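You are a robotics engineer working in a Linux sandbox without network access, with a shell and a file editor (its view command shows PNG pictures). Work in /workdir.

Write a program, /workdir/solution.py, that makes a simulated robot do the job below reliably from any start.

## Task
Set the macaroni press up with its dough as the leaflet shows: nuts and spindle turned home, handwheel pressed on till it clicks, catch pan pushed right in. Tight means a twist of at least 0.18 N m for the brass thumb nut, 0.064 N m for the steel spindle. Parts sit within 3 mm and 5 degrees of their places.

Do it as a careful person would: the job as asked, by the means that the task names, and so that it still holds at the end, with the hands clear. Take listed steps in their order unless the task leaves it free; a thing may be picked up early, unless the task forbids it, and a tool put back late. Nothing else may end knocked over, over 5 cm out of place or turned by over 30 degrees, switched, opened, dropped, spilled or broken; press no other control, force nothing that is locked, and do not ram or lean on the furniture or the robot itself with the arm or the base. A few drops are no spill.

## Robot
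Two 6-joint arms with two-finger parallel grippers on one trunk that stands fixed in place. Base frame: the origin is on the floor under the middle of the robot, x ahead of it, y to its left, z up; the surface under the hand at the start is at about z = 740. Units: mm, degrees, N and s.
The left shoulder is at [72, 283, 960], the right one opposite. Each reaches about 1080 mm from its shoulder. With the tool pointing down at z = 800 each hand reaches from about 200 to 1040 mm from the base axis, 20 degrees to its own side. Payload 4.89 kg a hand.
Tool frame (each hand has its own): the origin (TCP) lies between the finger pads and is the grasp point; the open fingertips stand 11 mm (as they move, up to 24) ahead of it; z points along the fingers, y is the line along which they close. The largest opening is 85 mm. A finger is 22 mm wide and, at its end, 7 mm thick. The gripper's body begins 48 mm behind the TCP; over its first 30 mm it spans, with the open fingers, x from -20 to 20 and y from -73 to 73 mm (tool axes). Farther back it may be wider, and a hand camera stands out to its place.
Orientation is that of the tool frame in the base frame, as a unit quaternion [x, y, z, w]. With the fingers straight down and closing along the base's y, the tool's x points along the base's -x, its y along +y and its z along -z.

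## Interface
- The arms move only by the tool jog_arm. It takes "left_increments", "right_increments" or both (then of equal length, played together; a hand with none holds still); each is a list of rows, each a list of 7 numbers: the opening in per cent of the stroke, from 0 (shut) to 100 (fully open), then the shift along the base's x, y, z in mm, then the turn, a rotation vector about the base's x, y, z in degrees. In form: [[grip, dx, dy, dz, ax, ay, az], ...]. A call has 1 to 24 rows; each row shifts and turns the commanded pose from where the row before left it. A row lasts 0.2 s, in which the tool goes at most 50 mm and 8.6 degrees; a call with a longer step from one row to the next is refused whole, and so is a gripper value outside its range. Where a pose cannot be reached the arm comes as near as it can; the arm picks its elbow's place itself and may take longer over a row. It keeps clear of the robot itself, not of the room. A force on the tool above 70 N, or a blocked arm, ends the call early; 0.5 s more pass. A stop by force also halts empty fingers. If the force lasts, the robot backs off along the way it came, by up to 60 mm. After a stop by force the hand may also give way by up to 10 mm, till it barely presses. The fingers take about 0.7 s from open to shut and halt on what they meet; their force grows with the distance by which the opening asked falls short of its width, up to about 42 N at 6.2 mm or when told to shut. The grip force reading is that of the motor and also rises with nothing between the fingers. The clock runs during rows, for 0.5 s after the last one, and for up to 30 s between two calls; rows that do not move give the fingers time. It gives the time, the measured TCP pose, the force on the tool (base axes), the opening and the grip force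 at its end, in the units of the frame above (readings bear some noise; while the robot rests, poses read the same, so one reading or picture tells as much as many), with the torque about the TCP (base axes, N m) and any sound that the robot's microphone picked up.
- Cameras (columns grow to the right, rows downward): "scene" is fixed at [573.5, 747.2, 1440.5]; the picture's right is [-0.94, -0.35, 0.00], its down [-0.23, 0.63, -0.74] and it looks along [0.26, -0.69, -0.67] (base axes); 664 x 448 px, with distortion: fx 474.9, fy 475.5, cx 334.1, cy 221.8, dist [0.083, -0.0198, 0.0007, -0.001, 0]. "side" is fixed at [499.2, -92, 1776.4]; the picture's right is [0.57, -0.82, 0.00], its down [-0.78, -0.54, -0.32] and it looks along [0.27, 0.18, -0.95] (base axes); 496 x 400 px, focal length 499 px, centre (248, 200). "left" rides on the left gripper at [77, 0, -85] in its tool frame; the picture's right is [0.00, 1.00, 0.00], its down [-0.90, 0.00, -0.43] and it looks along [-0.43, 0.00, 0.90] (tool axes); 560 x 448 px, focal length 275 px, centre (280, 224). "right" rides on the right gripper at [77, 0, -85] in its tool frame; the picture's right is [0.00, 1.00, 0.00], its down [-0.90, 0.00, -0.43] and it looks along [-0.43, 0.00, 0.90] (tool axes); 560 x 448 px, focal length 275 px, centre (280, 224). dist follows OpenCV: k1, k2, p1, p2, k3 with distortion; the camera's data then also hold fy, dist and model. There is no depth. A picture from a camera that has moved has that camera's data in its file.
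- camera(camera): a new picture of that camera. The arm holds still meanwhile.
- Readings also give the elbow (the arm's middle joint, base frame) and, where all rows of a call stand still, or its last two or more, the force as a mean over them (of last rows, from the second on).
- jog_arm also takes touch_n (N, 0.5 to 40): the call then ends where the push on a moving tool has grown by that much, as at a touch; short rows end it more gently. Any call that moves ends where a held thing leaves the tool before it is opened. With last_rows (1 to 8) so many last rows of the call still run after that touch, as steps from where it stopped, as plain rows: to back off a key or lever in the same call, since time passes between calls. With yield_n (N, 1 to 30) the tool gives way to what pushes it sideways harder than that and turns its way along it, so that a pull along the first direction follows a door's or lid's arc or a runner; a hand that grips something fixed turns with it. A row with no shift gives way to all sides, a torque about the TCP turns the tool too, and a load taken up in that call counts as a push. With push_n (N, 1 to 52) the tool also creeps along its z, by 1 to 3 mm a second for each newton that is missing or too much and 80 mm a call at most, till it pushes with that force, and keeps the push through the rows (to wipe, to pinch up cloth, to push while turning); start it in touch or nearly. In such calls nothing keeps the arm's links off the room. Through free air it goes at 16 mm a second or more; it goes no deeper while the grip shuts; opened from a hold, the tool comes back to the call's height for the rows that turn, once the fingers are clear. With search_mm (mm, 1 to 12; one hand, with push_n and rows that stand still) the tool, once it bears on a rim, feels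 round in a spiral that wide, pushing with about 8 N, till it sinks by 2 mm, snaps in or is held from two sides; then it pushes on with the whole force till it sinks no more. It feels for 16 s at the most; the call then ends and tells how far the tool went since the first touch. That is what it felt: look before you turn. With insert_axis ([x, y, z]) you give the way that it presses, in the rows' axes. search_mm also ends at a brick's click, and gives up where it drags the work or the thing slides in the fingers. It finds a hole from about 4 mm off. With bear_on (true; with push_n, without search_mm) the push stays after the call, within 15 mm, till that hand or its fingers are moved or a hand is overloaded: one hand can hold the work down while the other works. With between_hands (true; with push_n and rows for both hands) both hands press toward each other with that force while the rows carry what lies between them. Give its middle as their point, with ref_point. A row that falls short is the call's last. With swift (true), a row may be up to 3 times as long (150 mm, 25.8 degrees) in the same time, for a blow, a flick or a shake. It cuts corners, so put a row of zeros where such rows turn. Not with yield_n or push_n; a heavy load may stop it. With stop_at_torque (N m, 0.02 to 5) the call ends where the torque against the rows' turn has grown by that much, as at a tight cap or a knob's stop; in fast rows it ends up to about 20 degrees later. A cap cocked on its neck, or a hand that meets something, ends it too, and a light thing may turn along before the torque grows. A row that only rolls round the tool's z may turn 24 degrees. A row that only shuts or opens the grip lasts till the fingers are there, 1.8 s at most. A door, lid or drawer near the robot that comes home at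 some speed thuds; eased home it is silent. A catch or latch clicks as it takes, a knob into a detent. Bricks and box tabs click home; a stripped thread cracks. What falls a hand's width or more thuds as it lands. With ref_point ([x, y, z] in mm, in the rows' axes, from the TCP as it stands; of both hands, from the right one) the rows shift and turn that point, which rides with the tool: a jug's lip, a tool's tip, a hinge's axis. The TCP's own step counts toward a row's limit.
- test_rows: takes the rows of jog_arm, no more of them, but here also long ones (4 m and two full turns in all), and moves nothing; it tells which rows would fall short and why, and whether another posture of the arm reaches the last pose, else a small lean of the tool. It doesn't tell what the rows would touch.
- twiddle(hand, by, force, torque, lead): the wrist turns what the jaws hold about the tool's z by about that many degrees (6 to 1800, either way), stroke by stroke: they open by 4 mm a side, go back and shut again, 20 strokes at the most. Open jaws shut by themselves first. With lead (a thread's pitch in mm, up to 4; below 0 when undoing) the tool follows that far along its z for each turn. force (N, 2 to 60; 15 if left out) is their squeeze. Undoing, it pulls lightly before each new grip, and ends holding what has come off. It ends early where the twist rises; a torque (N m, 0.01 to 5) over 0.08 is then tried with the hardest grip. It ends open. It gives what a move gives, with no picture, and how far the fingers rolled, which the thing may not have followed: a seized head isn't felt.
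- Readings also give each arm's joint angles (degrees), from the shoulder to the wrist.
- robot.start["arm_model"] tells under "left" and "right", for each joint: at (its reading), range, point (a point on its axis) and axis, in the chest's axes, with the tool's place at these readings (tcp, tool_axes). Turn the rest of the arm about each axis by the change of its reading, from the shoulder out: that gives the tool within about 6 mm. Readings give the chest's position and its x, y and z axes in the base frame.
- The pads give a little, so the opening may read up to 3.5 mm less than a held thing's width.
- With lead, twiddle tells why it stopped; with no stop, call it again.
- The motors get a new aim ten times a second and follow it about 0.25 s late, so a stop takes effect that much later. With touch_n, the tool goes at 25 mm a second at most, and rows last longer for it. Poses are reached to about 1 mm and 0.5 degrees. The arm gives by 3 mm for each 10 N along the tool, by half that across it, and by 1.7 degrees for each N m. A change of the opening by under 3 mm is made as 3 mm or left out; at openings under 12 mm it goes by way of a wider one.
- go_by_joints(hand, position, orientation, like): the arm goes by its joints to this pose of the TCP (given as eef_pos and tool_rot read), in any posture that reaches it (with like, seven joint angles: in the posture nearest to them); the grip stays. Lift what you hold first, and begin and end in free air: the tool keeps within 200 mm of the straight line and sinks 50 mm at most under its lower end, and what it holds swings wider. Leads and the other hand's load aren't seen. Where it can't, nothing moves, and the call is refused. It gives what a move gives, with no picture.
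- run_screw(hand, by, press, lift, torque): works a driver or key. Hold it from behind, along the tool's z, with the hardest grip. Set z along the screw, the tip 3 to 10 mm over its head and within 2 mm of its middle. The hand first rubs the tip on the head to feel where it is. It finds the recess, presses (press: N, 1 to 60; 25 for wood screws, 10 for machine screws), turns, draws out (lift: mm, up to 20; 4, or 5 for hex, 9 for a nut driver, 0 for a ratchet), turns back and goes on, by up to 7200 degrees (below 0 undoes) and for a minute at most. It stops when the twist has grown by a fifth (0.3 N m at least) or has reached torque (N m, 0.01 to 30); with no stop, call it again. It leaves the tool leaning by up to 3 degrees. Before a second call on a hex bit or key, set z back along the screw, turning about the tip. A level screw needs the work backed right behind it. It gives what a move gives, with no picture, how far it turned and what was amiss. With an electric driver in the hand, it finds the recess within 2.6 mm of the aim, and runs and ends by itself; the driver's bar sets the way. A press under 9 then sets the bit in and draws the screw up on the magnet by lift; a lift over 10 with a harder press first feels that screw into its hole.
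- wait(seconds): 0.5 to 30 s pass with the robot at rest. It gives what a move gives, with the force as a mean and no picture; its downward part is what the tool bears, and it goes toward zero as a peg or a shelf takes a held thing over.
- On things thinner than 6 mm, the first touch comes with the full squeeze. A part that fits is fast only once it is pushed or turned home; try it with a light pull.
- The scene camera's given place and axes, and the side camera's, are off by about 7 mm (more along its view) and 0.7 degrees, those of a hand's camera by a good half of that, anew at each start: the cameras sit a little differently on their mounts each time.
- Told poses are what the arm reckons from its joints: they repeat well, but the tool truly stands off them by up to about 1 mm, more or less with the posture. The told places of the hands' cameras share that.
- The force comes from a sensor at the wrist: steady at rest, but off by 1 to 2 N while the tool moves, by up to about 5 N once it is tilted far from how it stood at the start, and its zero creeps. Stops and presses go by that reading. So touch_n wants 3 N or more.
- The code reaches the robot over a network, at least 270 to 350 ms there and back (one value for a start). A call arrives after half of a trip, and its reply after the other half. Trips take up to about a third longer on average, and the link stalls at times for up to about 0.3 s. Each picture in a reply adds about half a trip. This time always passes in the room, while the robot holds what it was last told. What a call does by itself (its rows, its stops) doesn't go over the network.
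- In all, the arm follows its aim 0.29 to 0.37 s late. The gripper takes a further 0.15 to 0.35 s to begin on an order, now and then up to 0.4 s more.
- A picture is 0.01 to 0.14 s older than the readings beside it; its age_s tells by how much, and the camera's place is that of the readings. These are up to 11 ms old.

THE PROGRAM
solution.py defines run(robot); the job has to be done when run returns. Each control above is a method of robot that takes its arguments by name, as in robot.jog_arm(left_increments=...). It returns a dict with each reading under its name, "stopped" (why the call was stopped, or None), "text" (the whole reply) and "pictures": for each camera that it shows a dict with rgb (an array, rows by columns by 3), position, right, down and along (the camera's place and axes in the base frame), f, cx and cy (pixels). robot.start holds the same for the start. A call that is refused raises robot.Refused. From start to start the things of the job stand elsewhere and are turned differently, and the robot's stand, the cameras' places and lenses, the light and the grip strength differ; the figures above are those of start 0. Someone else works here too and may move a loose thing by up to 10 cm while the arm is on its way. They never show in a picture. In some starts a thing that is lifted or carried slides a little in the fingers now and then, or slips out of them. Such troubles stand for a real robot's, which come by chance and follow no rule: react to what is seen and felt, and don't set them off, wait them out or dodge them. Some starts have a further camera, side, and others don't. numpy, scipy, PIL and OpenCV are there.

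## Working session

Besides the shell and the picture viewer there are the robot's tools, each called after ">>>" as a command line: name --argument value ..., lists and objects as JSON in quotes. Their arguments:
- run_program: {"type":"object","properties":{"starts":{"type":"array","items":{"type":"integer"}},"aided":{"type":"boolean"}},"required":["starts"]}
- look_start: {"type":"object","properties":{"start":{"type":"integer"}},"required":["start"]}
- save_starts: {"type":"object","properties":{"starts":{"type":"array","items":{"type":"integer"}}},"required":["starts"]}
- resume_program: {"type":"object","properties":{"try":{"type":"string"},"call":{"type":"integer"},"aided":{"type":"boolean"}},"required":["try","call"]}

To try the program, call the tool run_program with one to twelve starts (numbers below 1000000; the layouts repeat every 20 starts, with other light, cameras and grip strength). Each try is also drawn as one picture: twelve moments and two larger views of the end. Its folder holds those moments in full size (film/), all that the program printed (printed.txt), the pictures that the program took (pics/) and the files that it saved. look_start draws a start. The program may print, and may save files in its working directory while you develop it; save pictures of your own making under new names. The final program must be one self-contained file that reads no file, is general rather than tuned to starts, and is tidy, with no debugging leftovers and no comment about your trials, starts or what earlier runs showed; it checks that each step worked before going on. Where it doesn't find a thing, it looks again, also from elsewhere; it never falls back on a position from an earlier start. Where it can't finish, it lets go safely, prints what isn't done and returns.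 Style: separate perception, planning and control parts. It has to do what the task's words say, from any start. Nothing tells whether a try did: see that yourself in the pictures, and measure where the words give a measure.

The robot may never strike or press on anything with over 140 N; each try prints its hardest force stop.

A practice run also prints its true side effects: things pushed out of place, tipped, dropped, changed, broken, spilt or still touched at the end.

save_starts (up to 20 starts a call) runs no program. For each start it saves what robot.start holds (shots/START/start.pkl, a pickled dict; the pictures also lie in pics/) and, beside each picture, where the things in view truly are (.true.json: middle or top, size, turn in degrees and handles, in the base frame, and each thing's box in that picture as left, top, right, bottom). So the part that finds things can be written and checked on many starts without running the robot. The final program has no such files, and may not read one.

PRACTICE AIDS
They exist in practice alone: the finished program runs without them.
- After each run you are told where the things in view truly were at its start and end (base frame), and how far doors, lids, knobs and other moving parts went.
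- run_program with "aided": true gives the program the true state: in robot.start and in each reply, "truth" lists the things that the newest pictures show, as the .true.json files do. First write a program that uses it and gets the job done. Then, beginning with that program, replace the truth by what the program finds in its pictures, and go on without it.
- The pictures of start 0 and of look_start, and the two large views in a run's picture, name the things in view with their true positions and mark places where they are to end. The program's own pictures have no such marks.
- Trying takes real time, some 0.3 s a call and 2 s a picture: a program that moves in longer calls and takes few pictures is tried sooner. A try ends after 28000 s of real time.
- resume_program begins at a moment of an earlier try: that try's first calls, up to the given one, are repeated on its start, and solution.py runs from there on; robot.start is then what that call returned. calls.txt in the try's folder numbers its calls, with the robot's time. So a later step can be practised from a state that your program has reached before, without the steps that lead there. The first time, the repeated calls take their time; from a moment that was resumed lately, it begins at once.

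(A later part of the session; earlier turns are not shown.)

>>> run_program --starts '[390,391,392,393,394,395,396,397,398,399]'

```text
start 390: the program ran to its end; ended at 1103 s after 433 calls; force stops 0; side effects: none; picture: runs/048_start390/film.png
truly, at the start (base frame, mm): red press stand middle [632.0, -85.0, 837.0], turned -180.0 degrees; brass macaroni die middle [605.0, 198.0, 757.0], turned -30.0 degrees; steel barrel middle [729.0, 84.0, 786.0], turned -92.0 degrees; pasta dough middle [468.0, 225.0, 764.0], turned 93.0 degrees; white plunger middle [647.0, 86.0, 763.0], turned -92.0 degrees; red press bridge middle [512.0, -241.0, 755.0], turned -33.0 degrees; steel catch pan middle [728.0, 233.0, 758.0], turned 71.0 degrees; brass thumb nut middle [663.0, -309.0, 757.0], turned -134.0 degrees; brass thumb nut middle [592.0, -382.0, 757.0], turned 167.0 degrees; steel spindle middle [720.0, -365.0, 792.0], turned -90.0 degrees; black handwheel middle [754.0, -231.0, 762.0], turned -117.0 degrees; fittings board middle [640.0, -310.0, 759.0], turned -90.0 degrees; dough board middle [646.0, 131.0, 744.0], turned -92.0 degrees; press leaflet middle [915.0, 122.0, 873.0], turned -91.0 degrees; sauce ramekin middle [738.0, -363.0, 1450.0], turned -90.0 degrees; blue t-shirt middle [648.0, 504.0, 784.0], its own corners (two of the hem, then the upper outer ends) [[759.0, 508.0, 743.0], [645.0, 505.0, 741.0], [748.0, 575.0, 741.0], [723.0, 445.0, 741.0]], the middle of its top edge [525.0, 536.0, 743.0], 12% lying open
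truly, at the end (base frame, mm): red press stand middle [632.0, -85.0, 837.0], turned -180.0 degrees; brass macaroni die middle [633.0, -105.0, 814.0], turned -46.0 degrees; steel barrel middle [633.0, -105.0, 847.0], turned -92.0 degrees; pasta dough middle [631.0, -106.0, 849.0], turned 117.0 degrees; white plunger middle [632.0, -105.0, 891.0], turned -106.0 degrees; red press bridge middle [632.0, -106.0, 915.0], turned 0.0 degrees; steel catch pan middle [632.0, -88.0, 764.0], turned -179.0 degrees; brass thumb nut middle [568.0, -105.0, 930.0], turned 9.0 degrees; brass thumb nut middle [696.0, -105.0, 930.0], turned -74.0 degrees; steel spindle middle [632.0, -106.0, 950.0], turned -144.0 degrees; black handwheel middle [632.0, -106.0, 995.0], turned -100.0 degrees; blue t-shirt middle [648.0, 504.0, 784.0], its own corners (two of the hem, then the upper outer ends) [[759.0, 508.0, 743.0], [645.0, 505.0, 741.0], [748.0, 575.0, 741.0], [723.0, 445.0, 741.0]], the middle of its top edge [525.0, 536.0, 743.0], 12% lying open; fittings board middle [640.0, -310.0, 759.0], turned -90.0 degrees; red napkin middle [619.0, -609.0, 758.0], its own corners [[614.0, -694.0, 741.0], [532.0, -575.0, 741.0], [562.0, -563.0, 741.0], [718.0, -576.0, 741.0]], 29% lying open
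right side: done
left side: done
pan found: done
die: done
barrel: done
dough: done
dough centred: done
plunger: done
bridge: done
nut: done
nut: done
spindle: done
handwheel: done
pan: done

start 391: the program ran to its end; ended at 1128 s after 461 calls; force stops 0; side effects: none; picture: runs/048_start391/film.png
truly, at the start (base frame, mm): red press stand middle [681.0, -29.0, 837.0], turned 168.0 degrees; brass macaroni die middle [587.0, 138.0, 757.0], turned 140.0 degrees; steel barrel middle [775.0, 165.0, 786.0], turned -90.0 degrees; pasta dough middle [599.0, 366.0, 764.0], turned 5.0 degrees; white plunger middle [693.0, 142.0, 763.0], turned -143.0 degrees; red press bridge middle [598.0, -253.0, 756.0], turned -93.0 degrees; steel catch pan middle [747.0, 262.0, 759.0], turned -90.0 degrees; brass thumb nut middle [718.0, -205.0, 757.0], turned 70.0 degrees; brass thumb nut middle [685.0, -362.0, 750.0], turned -115.0 degrees; steel spindle middle [764.0, -317.0, 792.0], turned -93.0 degrees; black handwheel middle [808.0, -228.0, 762.0], turned 166.0 degrees; fittings board middle [688.0, -257.0, 759.0], turned -93.0 degrees; dough board middle [690.0, 210.0, 744.0], turned -90.0 degrees; red napkin middle [669.0, -559.0, 758.0], its own corners [[664.0, -644.0, 741.0], [582.0, -525.0, 741.0], [612.0, -513.0, 741.0], [768.0, -526.0, 741.0]], 29% lying open
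truly, at the end (base frame, mm): red press stand middle [681.0, -29.0, 837.0], turned 167.0 degrees; brass macaroni die middle [677.0, -49.0, 814.0], turned 142.0 degrees; steel barrel middle [678.0, -49.0, 847.0], turned -87.0 degrees; pasta dough middle [676.0, -49.0, 849.0], turned -67.0 degrees; white plunger middle [677.0, -49.0, 891.0], turned -156.0 degrees; red press bridge middle [677.0, -49.0, 915.0], turned 167.0 degrees; steel catch pan middle [681.0, -32.0, 764.0], turned 168.0 degrees; brass thumb nut middle [739.0, -63.0, 930.0], turned 166.0 degrees; brass thumb nut middle [614.0, -35.0, 930.0], turned 23.0 degrees; steel spindle middle [677.0, -49.0, 950.0], turned -156.0 degrees; black handwheel middle [677.0, -49.0, 995.0], turned -177.0 degrees; blue t-shirt middle [698.0, 554.0, 784.0], its own corners (two of the hem, then the upper outer ends) [[809.0, 558.0, 743.0], [695.0, 555.0, 741.0], [798.0, 625.0, 741.0], [773.0, 495.0, 741.0]], the middle of its top edge [575.0, 586.0, 743.0], 12% lying open; red napkin middle [669.0, -559.0, 758.0], its own corners [[664.0, -644.0, 741.0], [582.0, -525.0, 741.0], [612.0, -513.0, 741.0], [768.0, -526.0, 741.0]], 29% lying open; fittings board middle [688.0, -257.0, 759.0], turned -93.0 degrees; dough board middle [690.0, 210.0, 744.0], turned -90.0 degrees
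right side: done
left side: done
pan found: done
die: done
barrel: done
dough: stopped in row 6 (left hand): the held thing left the tool; the commanded pose is now the measured one
dough: done
dough centred: done
plunger: done
bridge: done
nut: done
nut: done
spindle: done
handwheel: done
pan: done

start 392: the program ran to its end; ended at 1010 s after 389 calls; force stops 0; side effects: none; picture: runs/048_start392/film.png
truly, at the start (base frame, mm): red press stand middle [650.0, -37.0, 837.0], turned -158.0 degrees; brass macaroni die middle [615.0, 170.0, 757.0], turned -75.0 degrees; steel barrel middle [781.0, 166.0, 786.0], turned -145.0 degrees; pasta dough middle [578.0, 263.0, 776.0], turned -168.0 degrees; white plunger middle [690.0, 152.0, 763.0], turned -3.0 degrees; red press bridge middle [562.0, -208.0, 756.0], turned 9.0 degrees; steel catch pan middle [742.0, 307.0, 759.0], turned -109.0 degrees; brass thumb nut middle [709.0, -234.0, 757.0], turned -28.0 degrees; brass thumb nut middle [661.0, -341.0, 757.0], turned 111.0 degrees; steel spindle middle [762.0, -325.0, 792.0], turned -91.0 degrees; black handwheel middle [792.0, -242.0, 762.0], turned 13.0 degrees; fittings board middle [684.0, -268.0, 759.0], turned -91.0 degrees; dough board middle [686.0, 230.0, 744.0], turned -89.0 degrees; blue t-shirt middle [698.0, 554.0, 784.0], its own corners (two of the hem, then the upper outer ends) [[809.0, 558.0, 743.0], [695.0, 555.0, 741.0], [798.0, 625.0, 741.0], [773.0, 495.0, 741.0]], the middle of its top edge [575.0, 586.0, 743.0], 12% lying open; press leaflet middle [948.0, 161.0, 873.0], turned -87.0 degrees
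truly, at the end (base frame, mm): red press stand middle [650.0, -36.0, 837.0], turned -158.0 degrees; brass macaroni die middle [657.0, -55.0, 814.0], turned -68.0 degrees; steel barrel middle [656.0, -55.0, 847.0], turned -123.0 degrees; pasta dough middle [658.0, -56.0, 849.0], turned -177.0 degrees; white plunger middle [657.0, -54.0, 891.0], turned -11.0 degrees; red press bridge middle [657.0, -55.0, 915.0], turned 22.0 degrees; steel catch pan middle [650.0, -40.0, 764.0], turned -158.0 degrees; brass thumb nut middle [717.0, -31.0, 930.0], turned 90.0 degrees; brass thumb nut middle [598.0, -79.0, 930.0], turned -133.0 degrees; steel spindle middle [657.0, -55.0, 950.0], turned -118.0 degrees; black handwheel middle [657.0, -55.0, 995.0], turned 20.0 degrees; blue t-shirt middle [698.0, 554.0, 784.0], its own corners (two of the hem, then the upper outer ends) [[809.0, 558.0, 743.0], [695.0, 555.0, 741.0], [798.0, 625.0, 741.0], [773.0, 495.0, 741.0]], the middle of its top edge [575.0, 586.0, 743.0], 12% lying open; red napkin middle [669.0, -559.0, 758.0], its own corners [[664.0, -644.0, 741.0], [582.0, -525.0, 741.0], [612.0, -513.0, 741.0], [768.0, -526.0, 741.0]], 29% lying open; fittings board middle [684.0, -268.0, 759.0], turned -91.0 degrees; dough board middle [686.0, 230.0, 744.0], turned -89.0 degrees
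right side: done
left side: done
pan found: done
die: done
barrel: done
dough: done
dough centred: done
plunger: done
bridge: done
nut: done
nut: done
spindle: done
handwheel: done
pan: done

start 393: the program ran to its end; ended at 979 s after 401 calls; force stops 0; side effects: none; picture: runs/048_start393/film.png
truly, at the start (base frame, mm): red press stand middle [621.0, 33.0, 837.0], turned -168.0 degrees; brass macaroni die middle [548.0, 230.0, 757.0], turned -92.0 degrees; steel barrel middle [740.0, 226.0, 786.0], turned -64.0 degrees; pasta dough middle [531.0, 323.0, 776.0], turned -17.0 degrees; white plunger middle [622.0, 212.0, 763.0], turned 29.0 degrees; red press bridge middle [550.0, -210.0, 756.0], turned -90.0 degrees; steel catch pan middle [667.0, 351.0, 759.0], turned -133.0 degrees; brass thumb nut middle [637.0, -181.0, 757.0], turned 2.0 degrees; brass thumb nut middle [610.0, -340.0, 748.0], turned 52.0 degrees; steel spindle middle [720.0, -265.0, 792.0], turned -90.0 degrees; black handwheel middle [689.0, -116.0, 762.0], turned 76.0 degrees; fittings board middle [640.0, -210.0, 759.0], turned -90.0 degrees; dough board middle [629.0, 272.0, 744.0], turned -92.0 degrees; red napkin middle [619.0, -509.0, 758.0], its own corners [[614.0, -594.0, 741.0], [532.0, -475.0, 741.0], [562.0, -463.0, 741.0], [718.0, -476.0, 741.0]], 29% lying open; blue t-shirt middle [648.0, 604.0, 784.0], its own corners (two of the hem, then the upper outer ends) [[759.0, 608.0, 743.0], [645.0, 605.0, 741.0], [748.0, 675.0, 741.0], [723.0, 545.0, 741.0]], the middle of its top edge [525.0, 636.0, 743.0], 12% lying open; press leaflet middle [908.0, 208.0, 873.0], turned -93.0 degrees
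truly, at the end (base frame, mm): red press stand middle [621.0, 32.0, 837.0], turned -168.0 degrees; brass macaroni die middle [624.0, 12.0, 814.0], turned -81.0 degrees; steel barrel middle [625.0, 11.0, 847.0], turned -67.0 degrees; pasta dough middle [624.0, 14.0, 849.0], turned -39.0 degrees; white plunger middle [624.0, 12.0, 891.0], turned 10.0 degrees; red press bridge middle [624.0, 12.0, 915.0], turned -169.0 degrees; steel catch pan middle [621.0, 30.0, 764.0], turned -167.0 degrees; brass thumb nut middle [687.0, 26.0, 930.0], turned 107.0 degrees; brass thumb nut middle [562.0, 0.0, 930.0], turned -175.0 degrees; steel spindle middle [624.0, 12.0, 950.0], turned -131.0 degrees; black handwheel middle [624.0, 12.0, 995.0], turned 89.0 degrees; red napkin middle [619.0, -509.0, 758.0], its own corners [[614.0, -594.0, 741.0], [532.0, -475.0, 741.0], [562.0, -463.0, 741.0], [718.0, -476.0, 741.0]], 29% lying open; blue t-shirt middle [648.0, 604.0, 784.0], its own corners (two of the hem, then the upper outer ends) [[759.0, 608.0, 743.0], [645.0, 605.0, 741.0], [748.0, 675.0, 741.0], [723.0, 545.0, 741.0]], the middle of its top edge [525.0, 636.0, 743.0], 12% lying open; dough board middle [629.0, 272.0, 744.0], turned -92.0 degrees; fittings board middle [640.0, -210.0, 759.0], turned -90.0 degrees
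right side: done
left side: done
pan found: done
die: done
barrel: done
dough: done
dough centred: done
plunger: done
bridge: done
nut: done
nut: done
spindle: done
handwheel: done
pan: done

start 394: the program ran to its end; ended at 1278 s after 491 calls; force stops 0; side effects: none; picture: runs/048_start394/film.png
truly, at the start (base frame, mm): red press stand middle [644.0, 62.0, 837.0], turned -22.0 degrees; brass macaroni die middle [599.0, 246.0, 757.0], turned 163.0 degrees; steel barrel middle [802.0, 242.0, 786.0], turned -128.0 degrees; pasta dough middle [539.0, 453.0, 764.0], turned -146.0 degrees; white plunger middle [661.0, 368.0, 763.0], turned 60.0 degrees; red press bridge middle [600.0, -160.0, 756.0], turned -90.0 degrees; steel catch pan middle [782.0, 374.0, 759.0], turned -55.0 degrees; brass thumb nut middle [707.0, -97.0, 757.0], turned -120.0 degrees; brass thumb nut middle [616.0, -289.0, 748.0], turned -48.0 degrees; steel spindle middle [770.0, -215.0, 792.0], turned -90.0 degrees; black handwheel middle [801.0, -140.0, 762.0], turned -79.0 degrees; fittings board middle [690.0, -160.0, 759.0], turned -90.0 degrees; dough board middle [690.0, 310.0, 744.0], turned -90.0 degrees; red napkin middle [669.0, -459.0, 758.0], its own corners [[664.0, -544.0, 741.0], [582.0, -425.0, 741.0], [612.0, -413.0, 741.0], [768.0, -426.0, 741.0]], 29% lying open; blue t-shirt middle [698.0, 654.0, 784.0], its own corners (two of the hem, then the upper outer ends) [[809.0, 658.0, 743.0], [695.0, 655.0, 741.0], [798.0, 725.0, 741.0], [773.0, 595.0, 741.0]], the middle of its top edge [575.0, 686.0, 743.0], 12% lying open
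truly, at the end (base frame, mm): red press stand middle [644.0, 63.0, 837.0], turned -22.0 degrees; brass macaroni die middle [651.0, 81.0, 814.0], turned -145.0 degrees; steel barrel middle [651.0, 81.0, 847.0], turned -150.0 degrees; pasta dough middle [652.0, 81.0, 849.0], turned -59.0 degrees; white plunger middle [652.0, 81.0, 891.0], turned 23.0 degrees; red press bridge middle [652.0, 81.0, 915.0], turned 158.0 degrees; steel catch pan middle [645.0, 65.0, 764.0], turned -23.0 degrees; brass thumb nut middle [711.0, 57.0, 930.0], turned 6.0 degrees; brass thumb nut middle [592.0, 105.0, 930.0], turned 170.0 degrees; steel spindle middle [652.0, 81.0, 950.0], turned -108.0 degrees; black handwheel middle [652.0, 81.0, 995.0], turned -58.0 degrees; red napkin middle [669.0, -459.0, 758.0], its own corners [[664.0, -544.0, 741.0], [582.0, -425.0, 741.0], [612.0, -413.0, 741.0], [768.0, -426.0, 741.0]], 29% lying open; dough board middle [690.0, 310.0, 744.0], turned -90.0 degrees; blue t-shirt middle [698.0, 654.0, 784.0], its own corners (two of the hem, then the upper outer ends) [[809.0, 658.0, 743.0], [695.0, 655.0, 741.0], [798.0, 725.0, 741.0], [773.0, 595.0, 741.0]], the middle of its top edge [575.0, 686.0, 743.0], 12% lying open
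right side: done
left side: done
pan found: done
die: done
barrel: done
dough: done
dough centred: done
plunger: done
bridge: stopped in row 6 (right hand): the held thing left the tool; the commanded pose is now the measured one
bridge: done
nut: done
nut: stopped in row 20 (right hand): the held thing left the tool; the commanded pose is now the measured one
nut: done
pan laid ready: stopped in row 5 (left hand): the held thing left the tool; the commanded pose is now the measured one
pan laid ready: done
spindle: done
handwheel: done
pan: done

start 395: the program ran to its end; ended at 1003 s after 397 calls; force stops 0; side effects: none; picture: runs/048_start395/film.png
truly, at the start (base frame, mm): red press stand middle [600.0, -32.0, 837.0], turned -164.0 degrees; brass macaroni die middle [616.0, 135.0, 757.0], turned -78.0 degrees; steel barrel middle [788.0, 184.0, 786.0], turned 92.0 degrees; pasta dough middle [610.0, 244.0, 776.0], turned 22.0 degrees; white plunger middle [692.0, 165.0, 763.0], turned -90.0 degrees; red press bridge middle [562.0, -262.0, 755.0], turned 48.0 degrees; steel catch pan middle [730.0, 297.0, 759.0], turned -116.0 degrees; brass thumb nut middle [668.0, -200.0, 757.0], turned 12.0 degrees; brass thumb nut middle [691.0, -332.0, 757.0], turned 119.0 degrees; steel spindle middle [770.0, -315.0, 792.0], turned -90.0 degrees; black handwheel middle [766.0, -178.0, 762.0], turned -126.0 degrees; fittings board middle [690.0, -260.0, 759.0], turned -90.0 degrees; dough board middle [690.0, 210.0, 744.0], turned -90.0 degrees; red napkin middle [669.0, -558.0, 758.0], its own corners [[664.0, -643.0, 741.0], [583.0, -525.0, 741.0], [612.0, -513.0, 741.0], [769.0, -525.0, 741.0]], 29% lying open; blue t-shirt middle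 [697.0, 555.0, 784.0], its own corners (two of the hem, then the upper outer ends) [[809.0, 558.0, 743.0], [695.0, 555.0, 741.0], [797.0, 626.0, 741.0], [773.0, 495.0, 741.0]], the middle of its top edge [574.0, 586.0, 743.0], 12% lying open
truly, at the end (base frame, mm): red press stand middle [600.0, -32.0, 837.0], turned -164.0 degrees; brass macaroni die middle [606.0, -51.0, 814.0], turned -77.0 degrees; steel barrel middle [605.0, -51.0, 847.0], turned 108.0 degrees; pasta dough middle [605.0, -52.0, 849.0], turned 101.0 degrees; white plunger middle [605.0, -51.0, 891.0], turned -104.0 degrees; red press bridge middle [605.0, -51.0, 915.0], turned 16.0 degrees; steel catch pan middle [600.0, -34.0, 764.0], turned -163.0 degrees; brass thumb nut middle [667.0, -33.0, 930.0], turned 120.0 degrees; brass thumb nut middle [544.0, -69.0, 930.0], turned -121.0 degrees; steel spindle middle [605.0, -51.0, 950.0], turned -131.0 degrees; black handwheel middle [605.0, -51.0, 995.0], turned -124.0 degrees; blue t-shirt middle [697.0, 555.0, 784.0], its own corners (two of the hem, then the upper outer ends) [[809.0, 558.0, 743.0], [695.0, 555.0, 741.0], [797.0, 626.0, 741.0], [773.0, 495.0, 741.0]], the middle of its top edge [574.0, 586.0, 743.0], 12% lying open; red napkin middle [669.0, -558.0, 758.0], its own corners [[664.0, -643.0, 741.0], [583.0, -525.0, 741.0], [612.0, -513.0, 741.0], [769.0, -525.0, 741.0]], 29% lying open; fittings board middle [690.0, -260.0, 759.0], turned -90.0 degrees; dough board middle [690.0, 210.0, 744.0], turned -90.0 degrees
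right side: done
left side: done
pan found: done
die: done
barrel: done
dough: it gives way in the fingers
dough: done
dough centred: done
plunger: done
bridge: done
nut: done
nut: done
spindle: done
handwheel: done
pan: done

start 396: the program ran to its end; ended at 1011 s after 411 calls; force stops 0; side effects: none; picture: runs/048_start396/film.png
truly, at the start (base frame, mm): red press stand middle [554.0, 99.0, 837.0], turned 171.0 degrees; brass macaroni die middle [475.0, 253.0, 757.0], turned 64.0 degrees; steel barrel middle [685.0, 257.0, 786.0], turned -9.0 degrees; pasta dough middle [488.0, 400.0, 776.0], turned -46.0 degrees; white plunger middle [592.0, 265.0, 763.0], turned -90.0 degrees; red press bridge middle [464.0, -111.0, 755.0], turned 29.0 degrees; steel catch pan middle [636.0, 393.0, 759.0], turned 91.0 degrees; brass thumb nut middle [605.0, -68.0, 757.0], turned 137.0 degrees; brass thumb nut middle [558.0, -235.0, 757.0], turned 88.0 degrees; steel spindle middle [659.0, -217.0, 792.0], turned -97.0 degrees; black handwheel middle [633.0, -156.0, 762.0], turned -79.0 degrees; dough board middle [590.0, 310.0, 744.0], turned -90.0 degrees; fittings board middle [585.0, -153.0, 759.0], turned -97.0 degrees; blue t-shirt middle [598.0, 654.0, 784.0], its own corners (two of the hem, then the upper outer ends) [[709.0, 658.0, 743.0], [595.0, 655.0, 741.0], [698.0, 725.0, 741.0], [673.0, 595.0, 741.0]], the middle of its top edge [475.0, 686.0, 743.0], 12% lying open; press leaflet middle [868.0, 243.0, 873.0], turned -86.0 degrees; red napkin middle [569.0, -459.0, 758.0], its own corners [[564.0, -544.0, 741.0], [482.0, -425.0, 741.0], [512.0, -413.0, 741.0], [668.0, -426.0, 741.0]], 29% lying open
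truly, at the end (base frame, mm): red press stand middle [554.0, 99.0, 837.0], turned 171.0 degrees; brass macaroni die middle [551.0, 79.0, 814.0], turned 55.0 degrees; steel barrel middle [551.0, 79.0, 847.0], turned -17.0 degrees; pasta dough middle [551.0, 79.0, 849.0], turned -162.0 degrees; white plunger middle [551.0, 79.0, 891.0], turned -114.0 degrees; red press bridge middle [550.0, 80.0, 915.0], turned -9.0 degrees; steel catch pan middle [552.0, 96.0, 764.0], turned 171.0 degrees; brass thumb nut middle [487.0, 89.0, 930.0], turned -92.0 degrees; brass thumb nut middle [614.0, 70.0, 930.0], turned -151.0 degrees; steel spindle middle [550.0, 80.0, 950.0], turned -88.0 degrees; black handwheel middle [550.0, 80.0, 995.0], turned -12.0 degrees; red napkin middle [569.0, -459.0, 758.0], its own corners [[564.0, -544.0, 741.0], [482.0, -425.0, 741.0], [512.0, -413.0, 741.0], [668.0, -426.0, 741.0]], 29% lying open; dough board middle [590.0, 310.0, 744.0], turned -90.0 degrees; blue t-shirt middle [598.0, 654.0, 784.0], its own corners (two of the hem, then the upper outer ends) [[709.0, 658.0, 743.0], [595.0, 655.0, 741.0], [698.0, 725.0, 741.0], [673.0, 595.0, 741.0]], the middle of its top edge [475.0, 686.0, 743.0], 12% lying open; fittings board middle [585.0, -153.0, 759.0], turned -97.0 degrees
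right side: done
left side: done
pan found: done
die: done
barrel: done
dough: it gives way in the fingers
dough: done
dough centred: done
plunger: done
bridge: done
nut: done
nut: done
spindle: done
handwheel: done
pan: done

start 397: the program ran to its end; ended at 1119 s after 412 calls; force stops 0; side effects: none; picture: runs/048_start397/film.png
truly, at the start (base frame, mm): red press stand middle [715.0, -30.0, 837.0], turned 12.0 degrees; brass macaroni die middle [573.0, 139.0, 757.0], turned -84.0 degrees; steel barrel middle [776.0, 157.0, 786.0], turned -91.0 degrees; pasta dough middle [603.0, 236.0, 776.0], turned -58.0 degrees; white plunger middle [693.0, 159.0, 763.0], turned -91.0 degrees; red press bridge middle [592.0, -254.0, 756.0], turned -94.0 degrees; steel catch pan middle [721.0, 304.0, 758.0], turned -7.0 degrees; brass thumb nut middle [691.0, -176.0, 757.0], turned 167.0 degrees; brass thumb nut middle [660.0, -343.0, 757.0], turned 177.0 degrees; steel spindle middle [758.0, -319.0, 792.0], turned -94.0 degrees; black handwheel middle [759.0, -259.0, 762.0], turned 79.0 degrees; dough board middle [692.0, 204.0, 744.0], turned -91.0 degrees; fittings board middle [682.0, -259.0, 759.0], turned -94.0 degrees; blue t-shirt middle [698.0, 554.0, 784.0], its own corners (two of the hem, then the upper outer ends) [[809.0, 558.0, 743.0], [695.0, 555.0, 741.0], [798.0, 625.0, 741.0], [773.0, 495.0, 741.0]], the middle of its top edge [575.0, 586.0, 743.0], 12% lying open
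truly, at the end (base frame, mm): red press stand middle [715.0, -30.0, 837.0], turned 12.0 degrees; brass macaroni die middle [710.0, -11.0, 814.0], turned -42.0 degrees; steel barrel middle [710.0, -11.0, 847.0], turned -79.0 degrees; pasta dough middle [712.0, -11.0, 849.0], turned -45.0 degrees; white plunger middle [710.0, -10.0, 891.0], turned -94.0 degrees; red press bridge middle [711.0, -11.0, 915.0], turned 12.0 degrees; steel catch pan middle [715.0, -28.0, 764.0], turned 13.0 degrees; brass thumb nut middle [648.0, -24.0, 930.0], turned -81.0 degrees; brass thumb nut middle [774.0, 2.0, 930.0], turned -74.0 degrees; steel spindle middle [711.0, -11.0, 950.0], turned -133.0 degrees; black handwheel middle [711.0, -11.0, 995.0], turned 46.0 degrees; blue t-shirt middle [698.0, 554.0, 784.0], its own corners (two of the hem, then the upper outer ends) [[809.0, 558.0, 743.0], [695.0, 555.0, 741.0], [798.0, 625.0, 741.0], [773.0, 495.0, 741.0]], the middle of its top edge [575.0, 586.0, 743.0], 12% lying open; red napkin middle [669.0, -559.0, 758.0], its own corners [[664.0, -644.0, 741.0], [582.0, -525.0, 741.0], [612.0, -513.0, 741.0], [768.0, -526.0, 741.0]], 29% lying open; fittings board middle [682.0, -259.0, 759.0], turned -94.0 degrees; dough board middle [692.0, 204.0, 744.0], turned -91.0 degrees
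right side: done
left side: done
pan found: done
die: done
barrel: done
dough: done
dough centred: done
plunger: done
bridge: done
nut: done
nut: done
pan laid ready: done
spindle: done
handwheel: done
pan: done

start 398: the program ran to its end; ended at 1143 s after 443 calls; force stops 0; side effects: none; picture: runs/048_start398/film.png
truly, at the start (base frame, mm): red press stand middle [767.0, 15.0, 837.0], turned 13.0 degrees; brass macaroni die middle [631.0, 233.0, 757.0], turned -89.0 degrees; steel barrel middle [859.0, 157.0, 782.0], turned -2.0 degrees; pasta dough middle [632.0, 334.0, 776.0], turned -38.0 degrees; white plunger middle [706.0, 181.0, 763.0], turned -88.0 degrees; red press bridge middle [673.0, -217.0, 756.0], turned -85.0 degrees; steel catch pan middle [795.0, 279.0, 759.0], turned 52.0 degrees; brass thumb nut middle [769.0, -214.0, 757.0], turned 89.0 degrees; brass thumb nut middle [708.0, -337.0, 748.0], turned 86.0 degrees; steel spindle middle [821.0, -251.0, 792.0], turned -86.0 degrees; black handwheel middle [808.0, -152.0, 762.0], turned -86.0 degrees; fittings board middle [737.0, -202.0, 759.0], turned -86.0 degrees; dough board middle [740.0, 260.0, 744.0], turned -90.0 degrees
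truly, at the end (base frame, mm): red press stand middle [767.0, 15.0, 837.0], turned 13.0 degrees; brass macaroni die middle [764.0, 35.0, 814.0], turned -43.0 degrees; steel barrel middle [764.0, 35.0, 847.0], turned -3.0 degrees; pasta dough middle [762.0, 35.0, 849.0], turned 7.0 degrees; white plunger middle [763.0, 35.0, 891.0], turned -91.0 degrees; red press bridge middle [763.0, 35.0, 915.0], turned -168.0 degrees; steel catch pan middle [767.0, 17.0, 764.0], turned 14.0 degrees; brass thumb nut middle [700.0, 21.0, 930.0], turned -125.0 degrees; brass thumb nut middle [825.0, 49.0, 930.0], turned -139.0 degrees; steel spindle middle [763.0, 35.0, 950.0], turned -131.0 degrees; black handwheel middle [763.0, 35.0, 995.0], turned -73.0 degrees; red napkin middle [719.0, -509.0, 758.0], its own corners [[714.0, -594.0, 741.0], [632.0, -475.0, 741.0], [662.0, -463.0, 741.0], [818.0, -476.0, 741.0]], 29% lying open; blue t-shirt middle [748.0, 604.0, 784.0], its own corners (two of the hem, then the upper outer ends) [[859.0, 608.0, 743.0], [745.0, 605.0, 741.0], [848.0, 675.0, 741.0], [823.0, 545.0, 741.0]], the middle of its top edge [625.0, 636.0, 743.0], 12% lying open
right side: done
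left side: done
pan found: done
die: done
barrel: done
dough: done
dough centred: done
plunger: done
bridge: done
nut: done
nut: done
pan laid ready: done
spindle: done
handwheel: done
pan: done

start 399: the program ran to its end; ended at 1005 s after 418 calls; force stops 0; side effects: none; picture: runs/048_start399/film.png
truly, at the start (base frame, mm): red press stand middle [780.0, -85.0, 837.0], turned -87.0 degrees; brass macaroni die middle [657.0, 71.0, 757.0], turned 96.0 degrees; steel barrel middle [848.0, 124.0, 786.0], turned -69.0 degrees; pasta dough middle [612.0, 217.0, 776.0], turned 67.0 degrees; white plunger middle [733.0, 116.0, 763.0], turned -89.0 degrees; red press bridge middle [610.0, -310.0, 755.0], turned 123.0 degrees; steel catch pan middle [786.0, 215.0, 759.0], turned -89.0 degrees; brass thumb nut middle [742.0, -317.0, 757.0], turned -145.0 degrees; brass thumb nut middle [689.0, -440.0, 748.0], turned 117.0 degrees; steel spindle middle [820.0, -365.0, 792.0], turned -90.0 degrees; black handwheel middle [805.0, -298.0, 762.0], turned 85.0 degrees; fittings board middle [740.0, -310.0, 759.0], turned -90.0 degrees; dough board middle [730.0, 161.0, 744.0], turned -89.0 degrees; red napkin middle [719.0, -609.0, 758.0], its own corners [[714.0, -694.0, 741.0], [632.0, -575.0, 741.0], [662.0, -563.0, 741.0], [818.0, -576.0, 741.0]], 29% lying open; blue t-shirt middle [748.0, 504.0, 784.0], its own corners (two of the hem, then the upper outer ends) [[859.0, 508.0, 743.0], [745.0, 505.0, 741.0], [848.0, 575.0, 741.0], [823.0, 445.0, 741.0]], the middle of its top edge [625.0, 536.0, 743.0], 12% lying open; press leaflet middle [1015.0, 107.0, 873.0], turned -90.0 degrees
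truly, at the end (base frame, mm): red press stand middle [780.0, -85.0, 837.0], turned -87.0 degrees; brass macaroni die middle [799.0, -84.0, 814.0], turned 99.0 degrees; steel barrel middle [798.0, -84.0, 847.0], turned -125.0 degrees; pasta dough middle [801.0, -84.0, 849.0], turned 85.0 degrees; white plunger middle [799.0, -84.0, 891.0], turned -71.0 degrees; red press bridge middle [799.0, -84.0, 915.0], turned -86.0 degrees; steel catch pan middle [782.0, -85.0, 764.0], turned -85.0 degrees; brass thumb nut middle [796.0, -20.0, 930.0], turned -23.0 degrees; brass thumb nut middle [804.0, -148.0, 930.0], turned -149.0 degrees; steel spindle middle [799.0, -84.0, 950.0], turned -105.0 degrees; black handwheel middle [799.0, -84.0, 995.0], turned 133.0 degrees; blue t-shirt middle [748.0, 504.0, 784.0], its own corners (two of the hem, then the upper outer ends) [[859.0, 508.0, 743.0], [745.0, 505.0, 741.0], [848.0, 575.0, 741.0], [823.0, 445.0, 741.0]], the middle of its top edge [625.0, 536.0, 743.0], 12% lying open; fittings board middle [740.0, -310.0, 759.0], turned -90.0 degrees; red napkin middle [719.0, -609.0, 758.0], its own corners [[714.0, -694.0, 741.0], [632.0, -575.0, 741.0], [662.0, -563.0, 741.0], [818.0, -576.0, 741.0]], 29% lying open
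right side: done
left side: done
pan found: done
die: done
barrel: done
dough: done
dough centred: done
plunger: done
bridge: done
nut: done
nut: done
spindle: done
handwheel: done
pan: done
```

View /workdir/runs/048_start394/film.png

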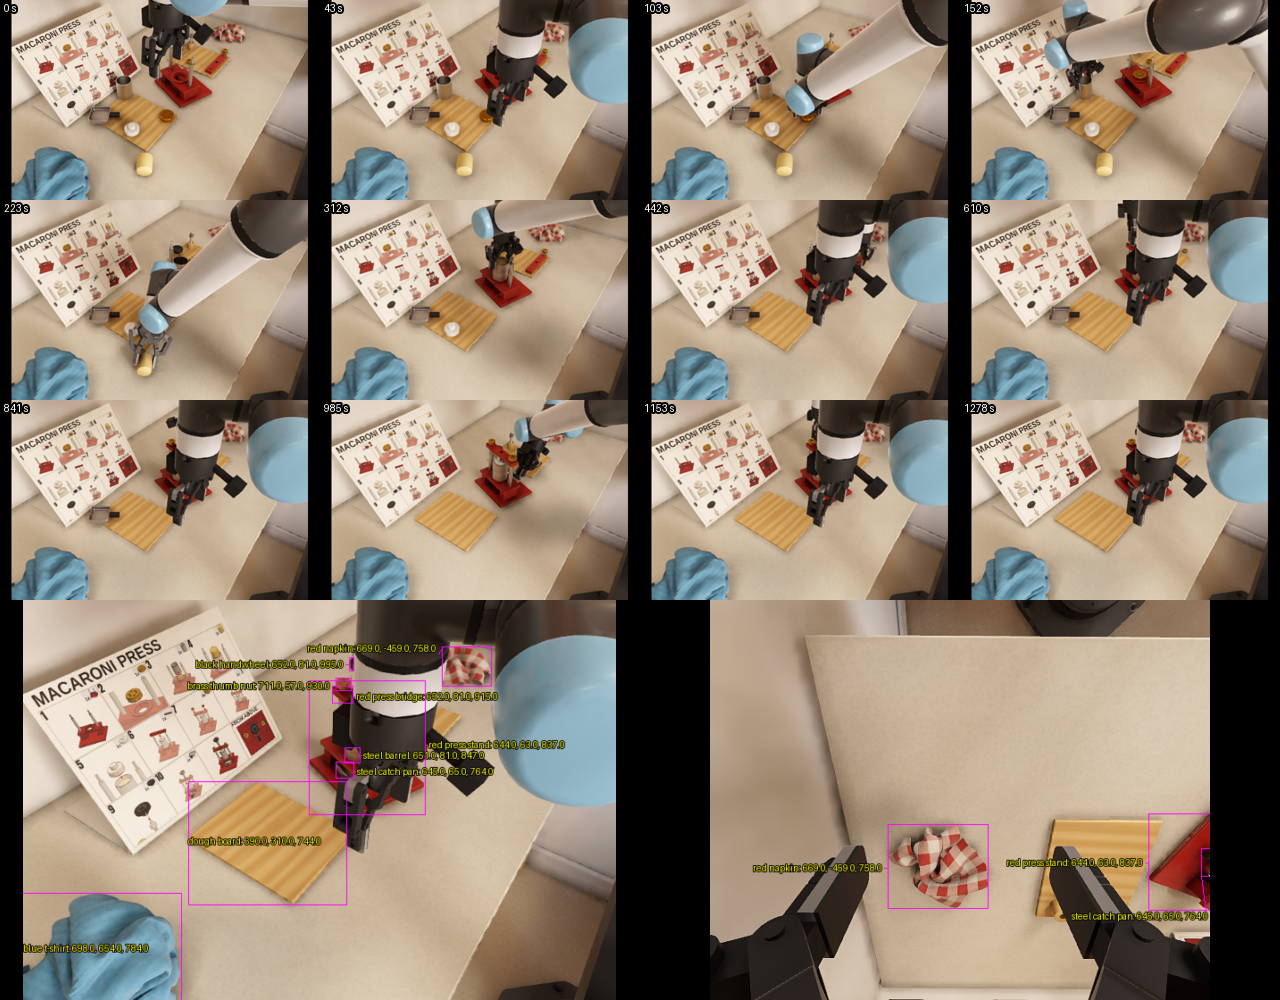

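```bash
cd /workdir && cmp solution.py runs/048_start399/solution.py && echo same && grep -v ": done$" runs/04[78]_start*/printed.txt | cut -c10-95
```

```text
same
start380/printed.txt:plunger: it was moved
start382/printed.txt:plunger: it was moved
start386/printed.txt:nut: stopped in row 6 (right hand): the held thing left the tool;
start386/printed.txt:spindle: it does not go in
start387/printed.txt:plunger: stopped in row 4 (left hand): the held thing left the to
start388/printed.txt:barrel: stopped in row 10 (left hand): the held thing left the to
start388/printed.txt:nut: stopped in row 4 (right hand): the held thing left the tool;
start388/printed.txt:pan: the fingers met something
start389/printed.txt:dough: it gives way in the fingers
start391/printed.txt:dough: stopped in row 6 (left hand): the held thing left the tool
start394/printed.txt:bridge: stopped in row 6 (right hand): the held thing left the to
start394/printed.txt:nut: stopped in row 20 (right hand): the held thing left the tool
start394/printed.txt:pan laid ready: stopped in row 5 (left hand): the held thing left
start395/printed.txt:dough: it gives way in the fingers
start396/printed.txt:dough: it gives way in the fingers
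```

```bash
cd /workdir && cmp solution.py final_v13.py && echo identical && python3 -m py_compile solution.py && echo compiles && wc -l solution.py && grep -nE "open\(|pickle|truth|imwrite|\.save\(" solution.py | head
```

```text
identical
compiles
2068 solution.py
```

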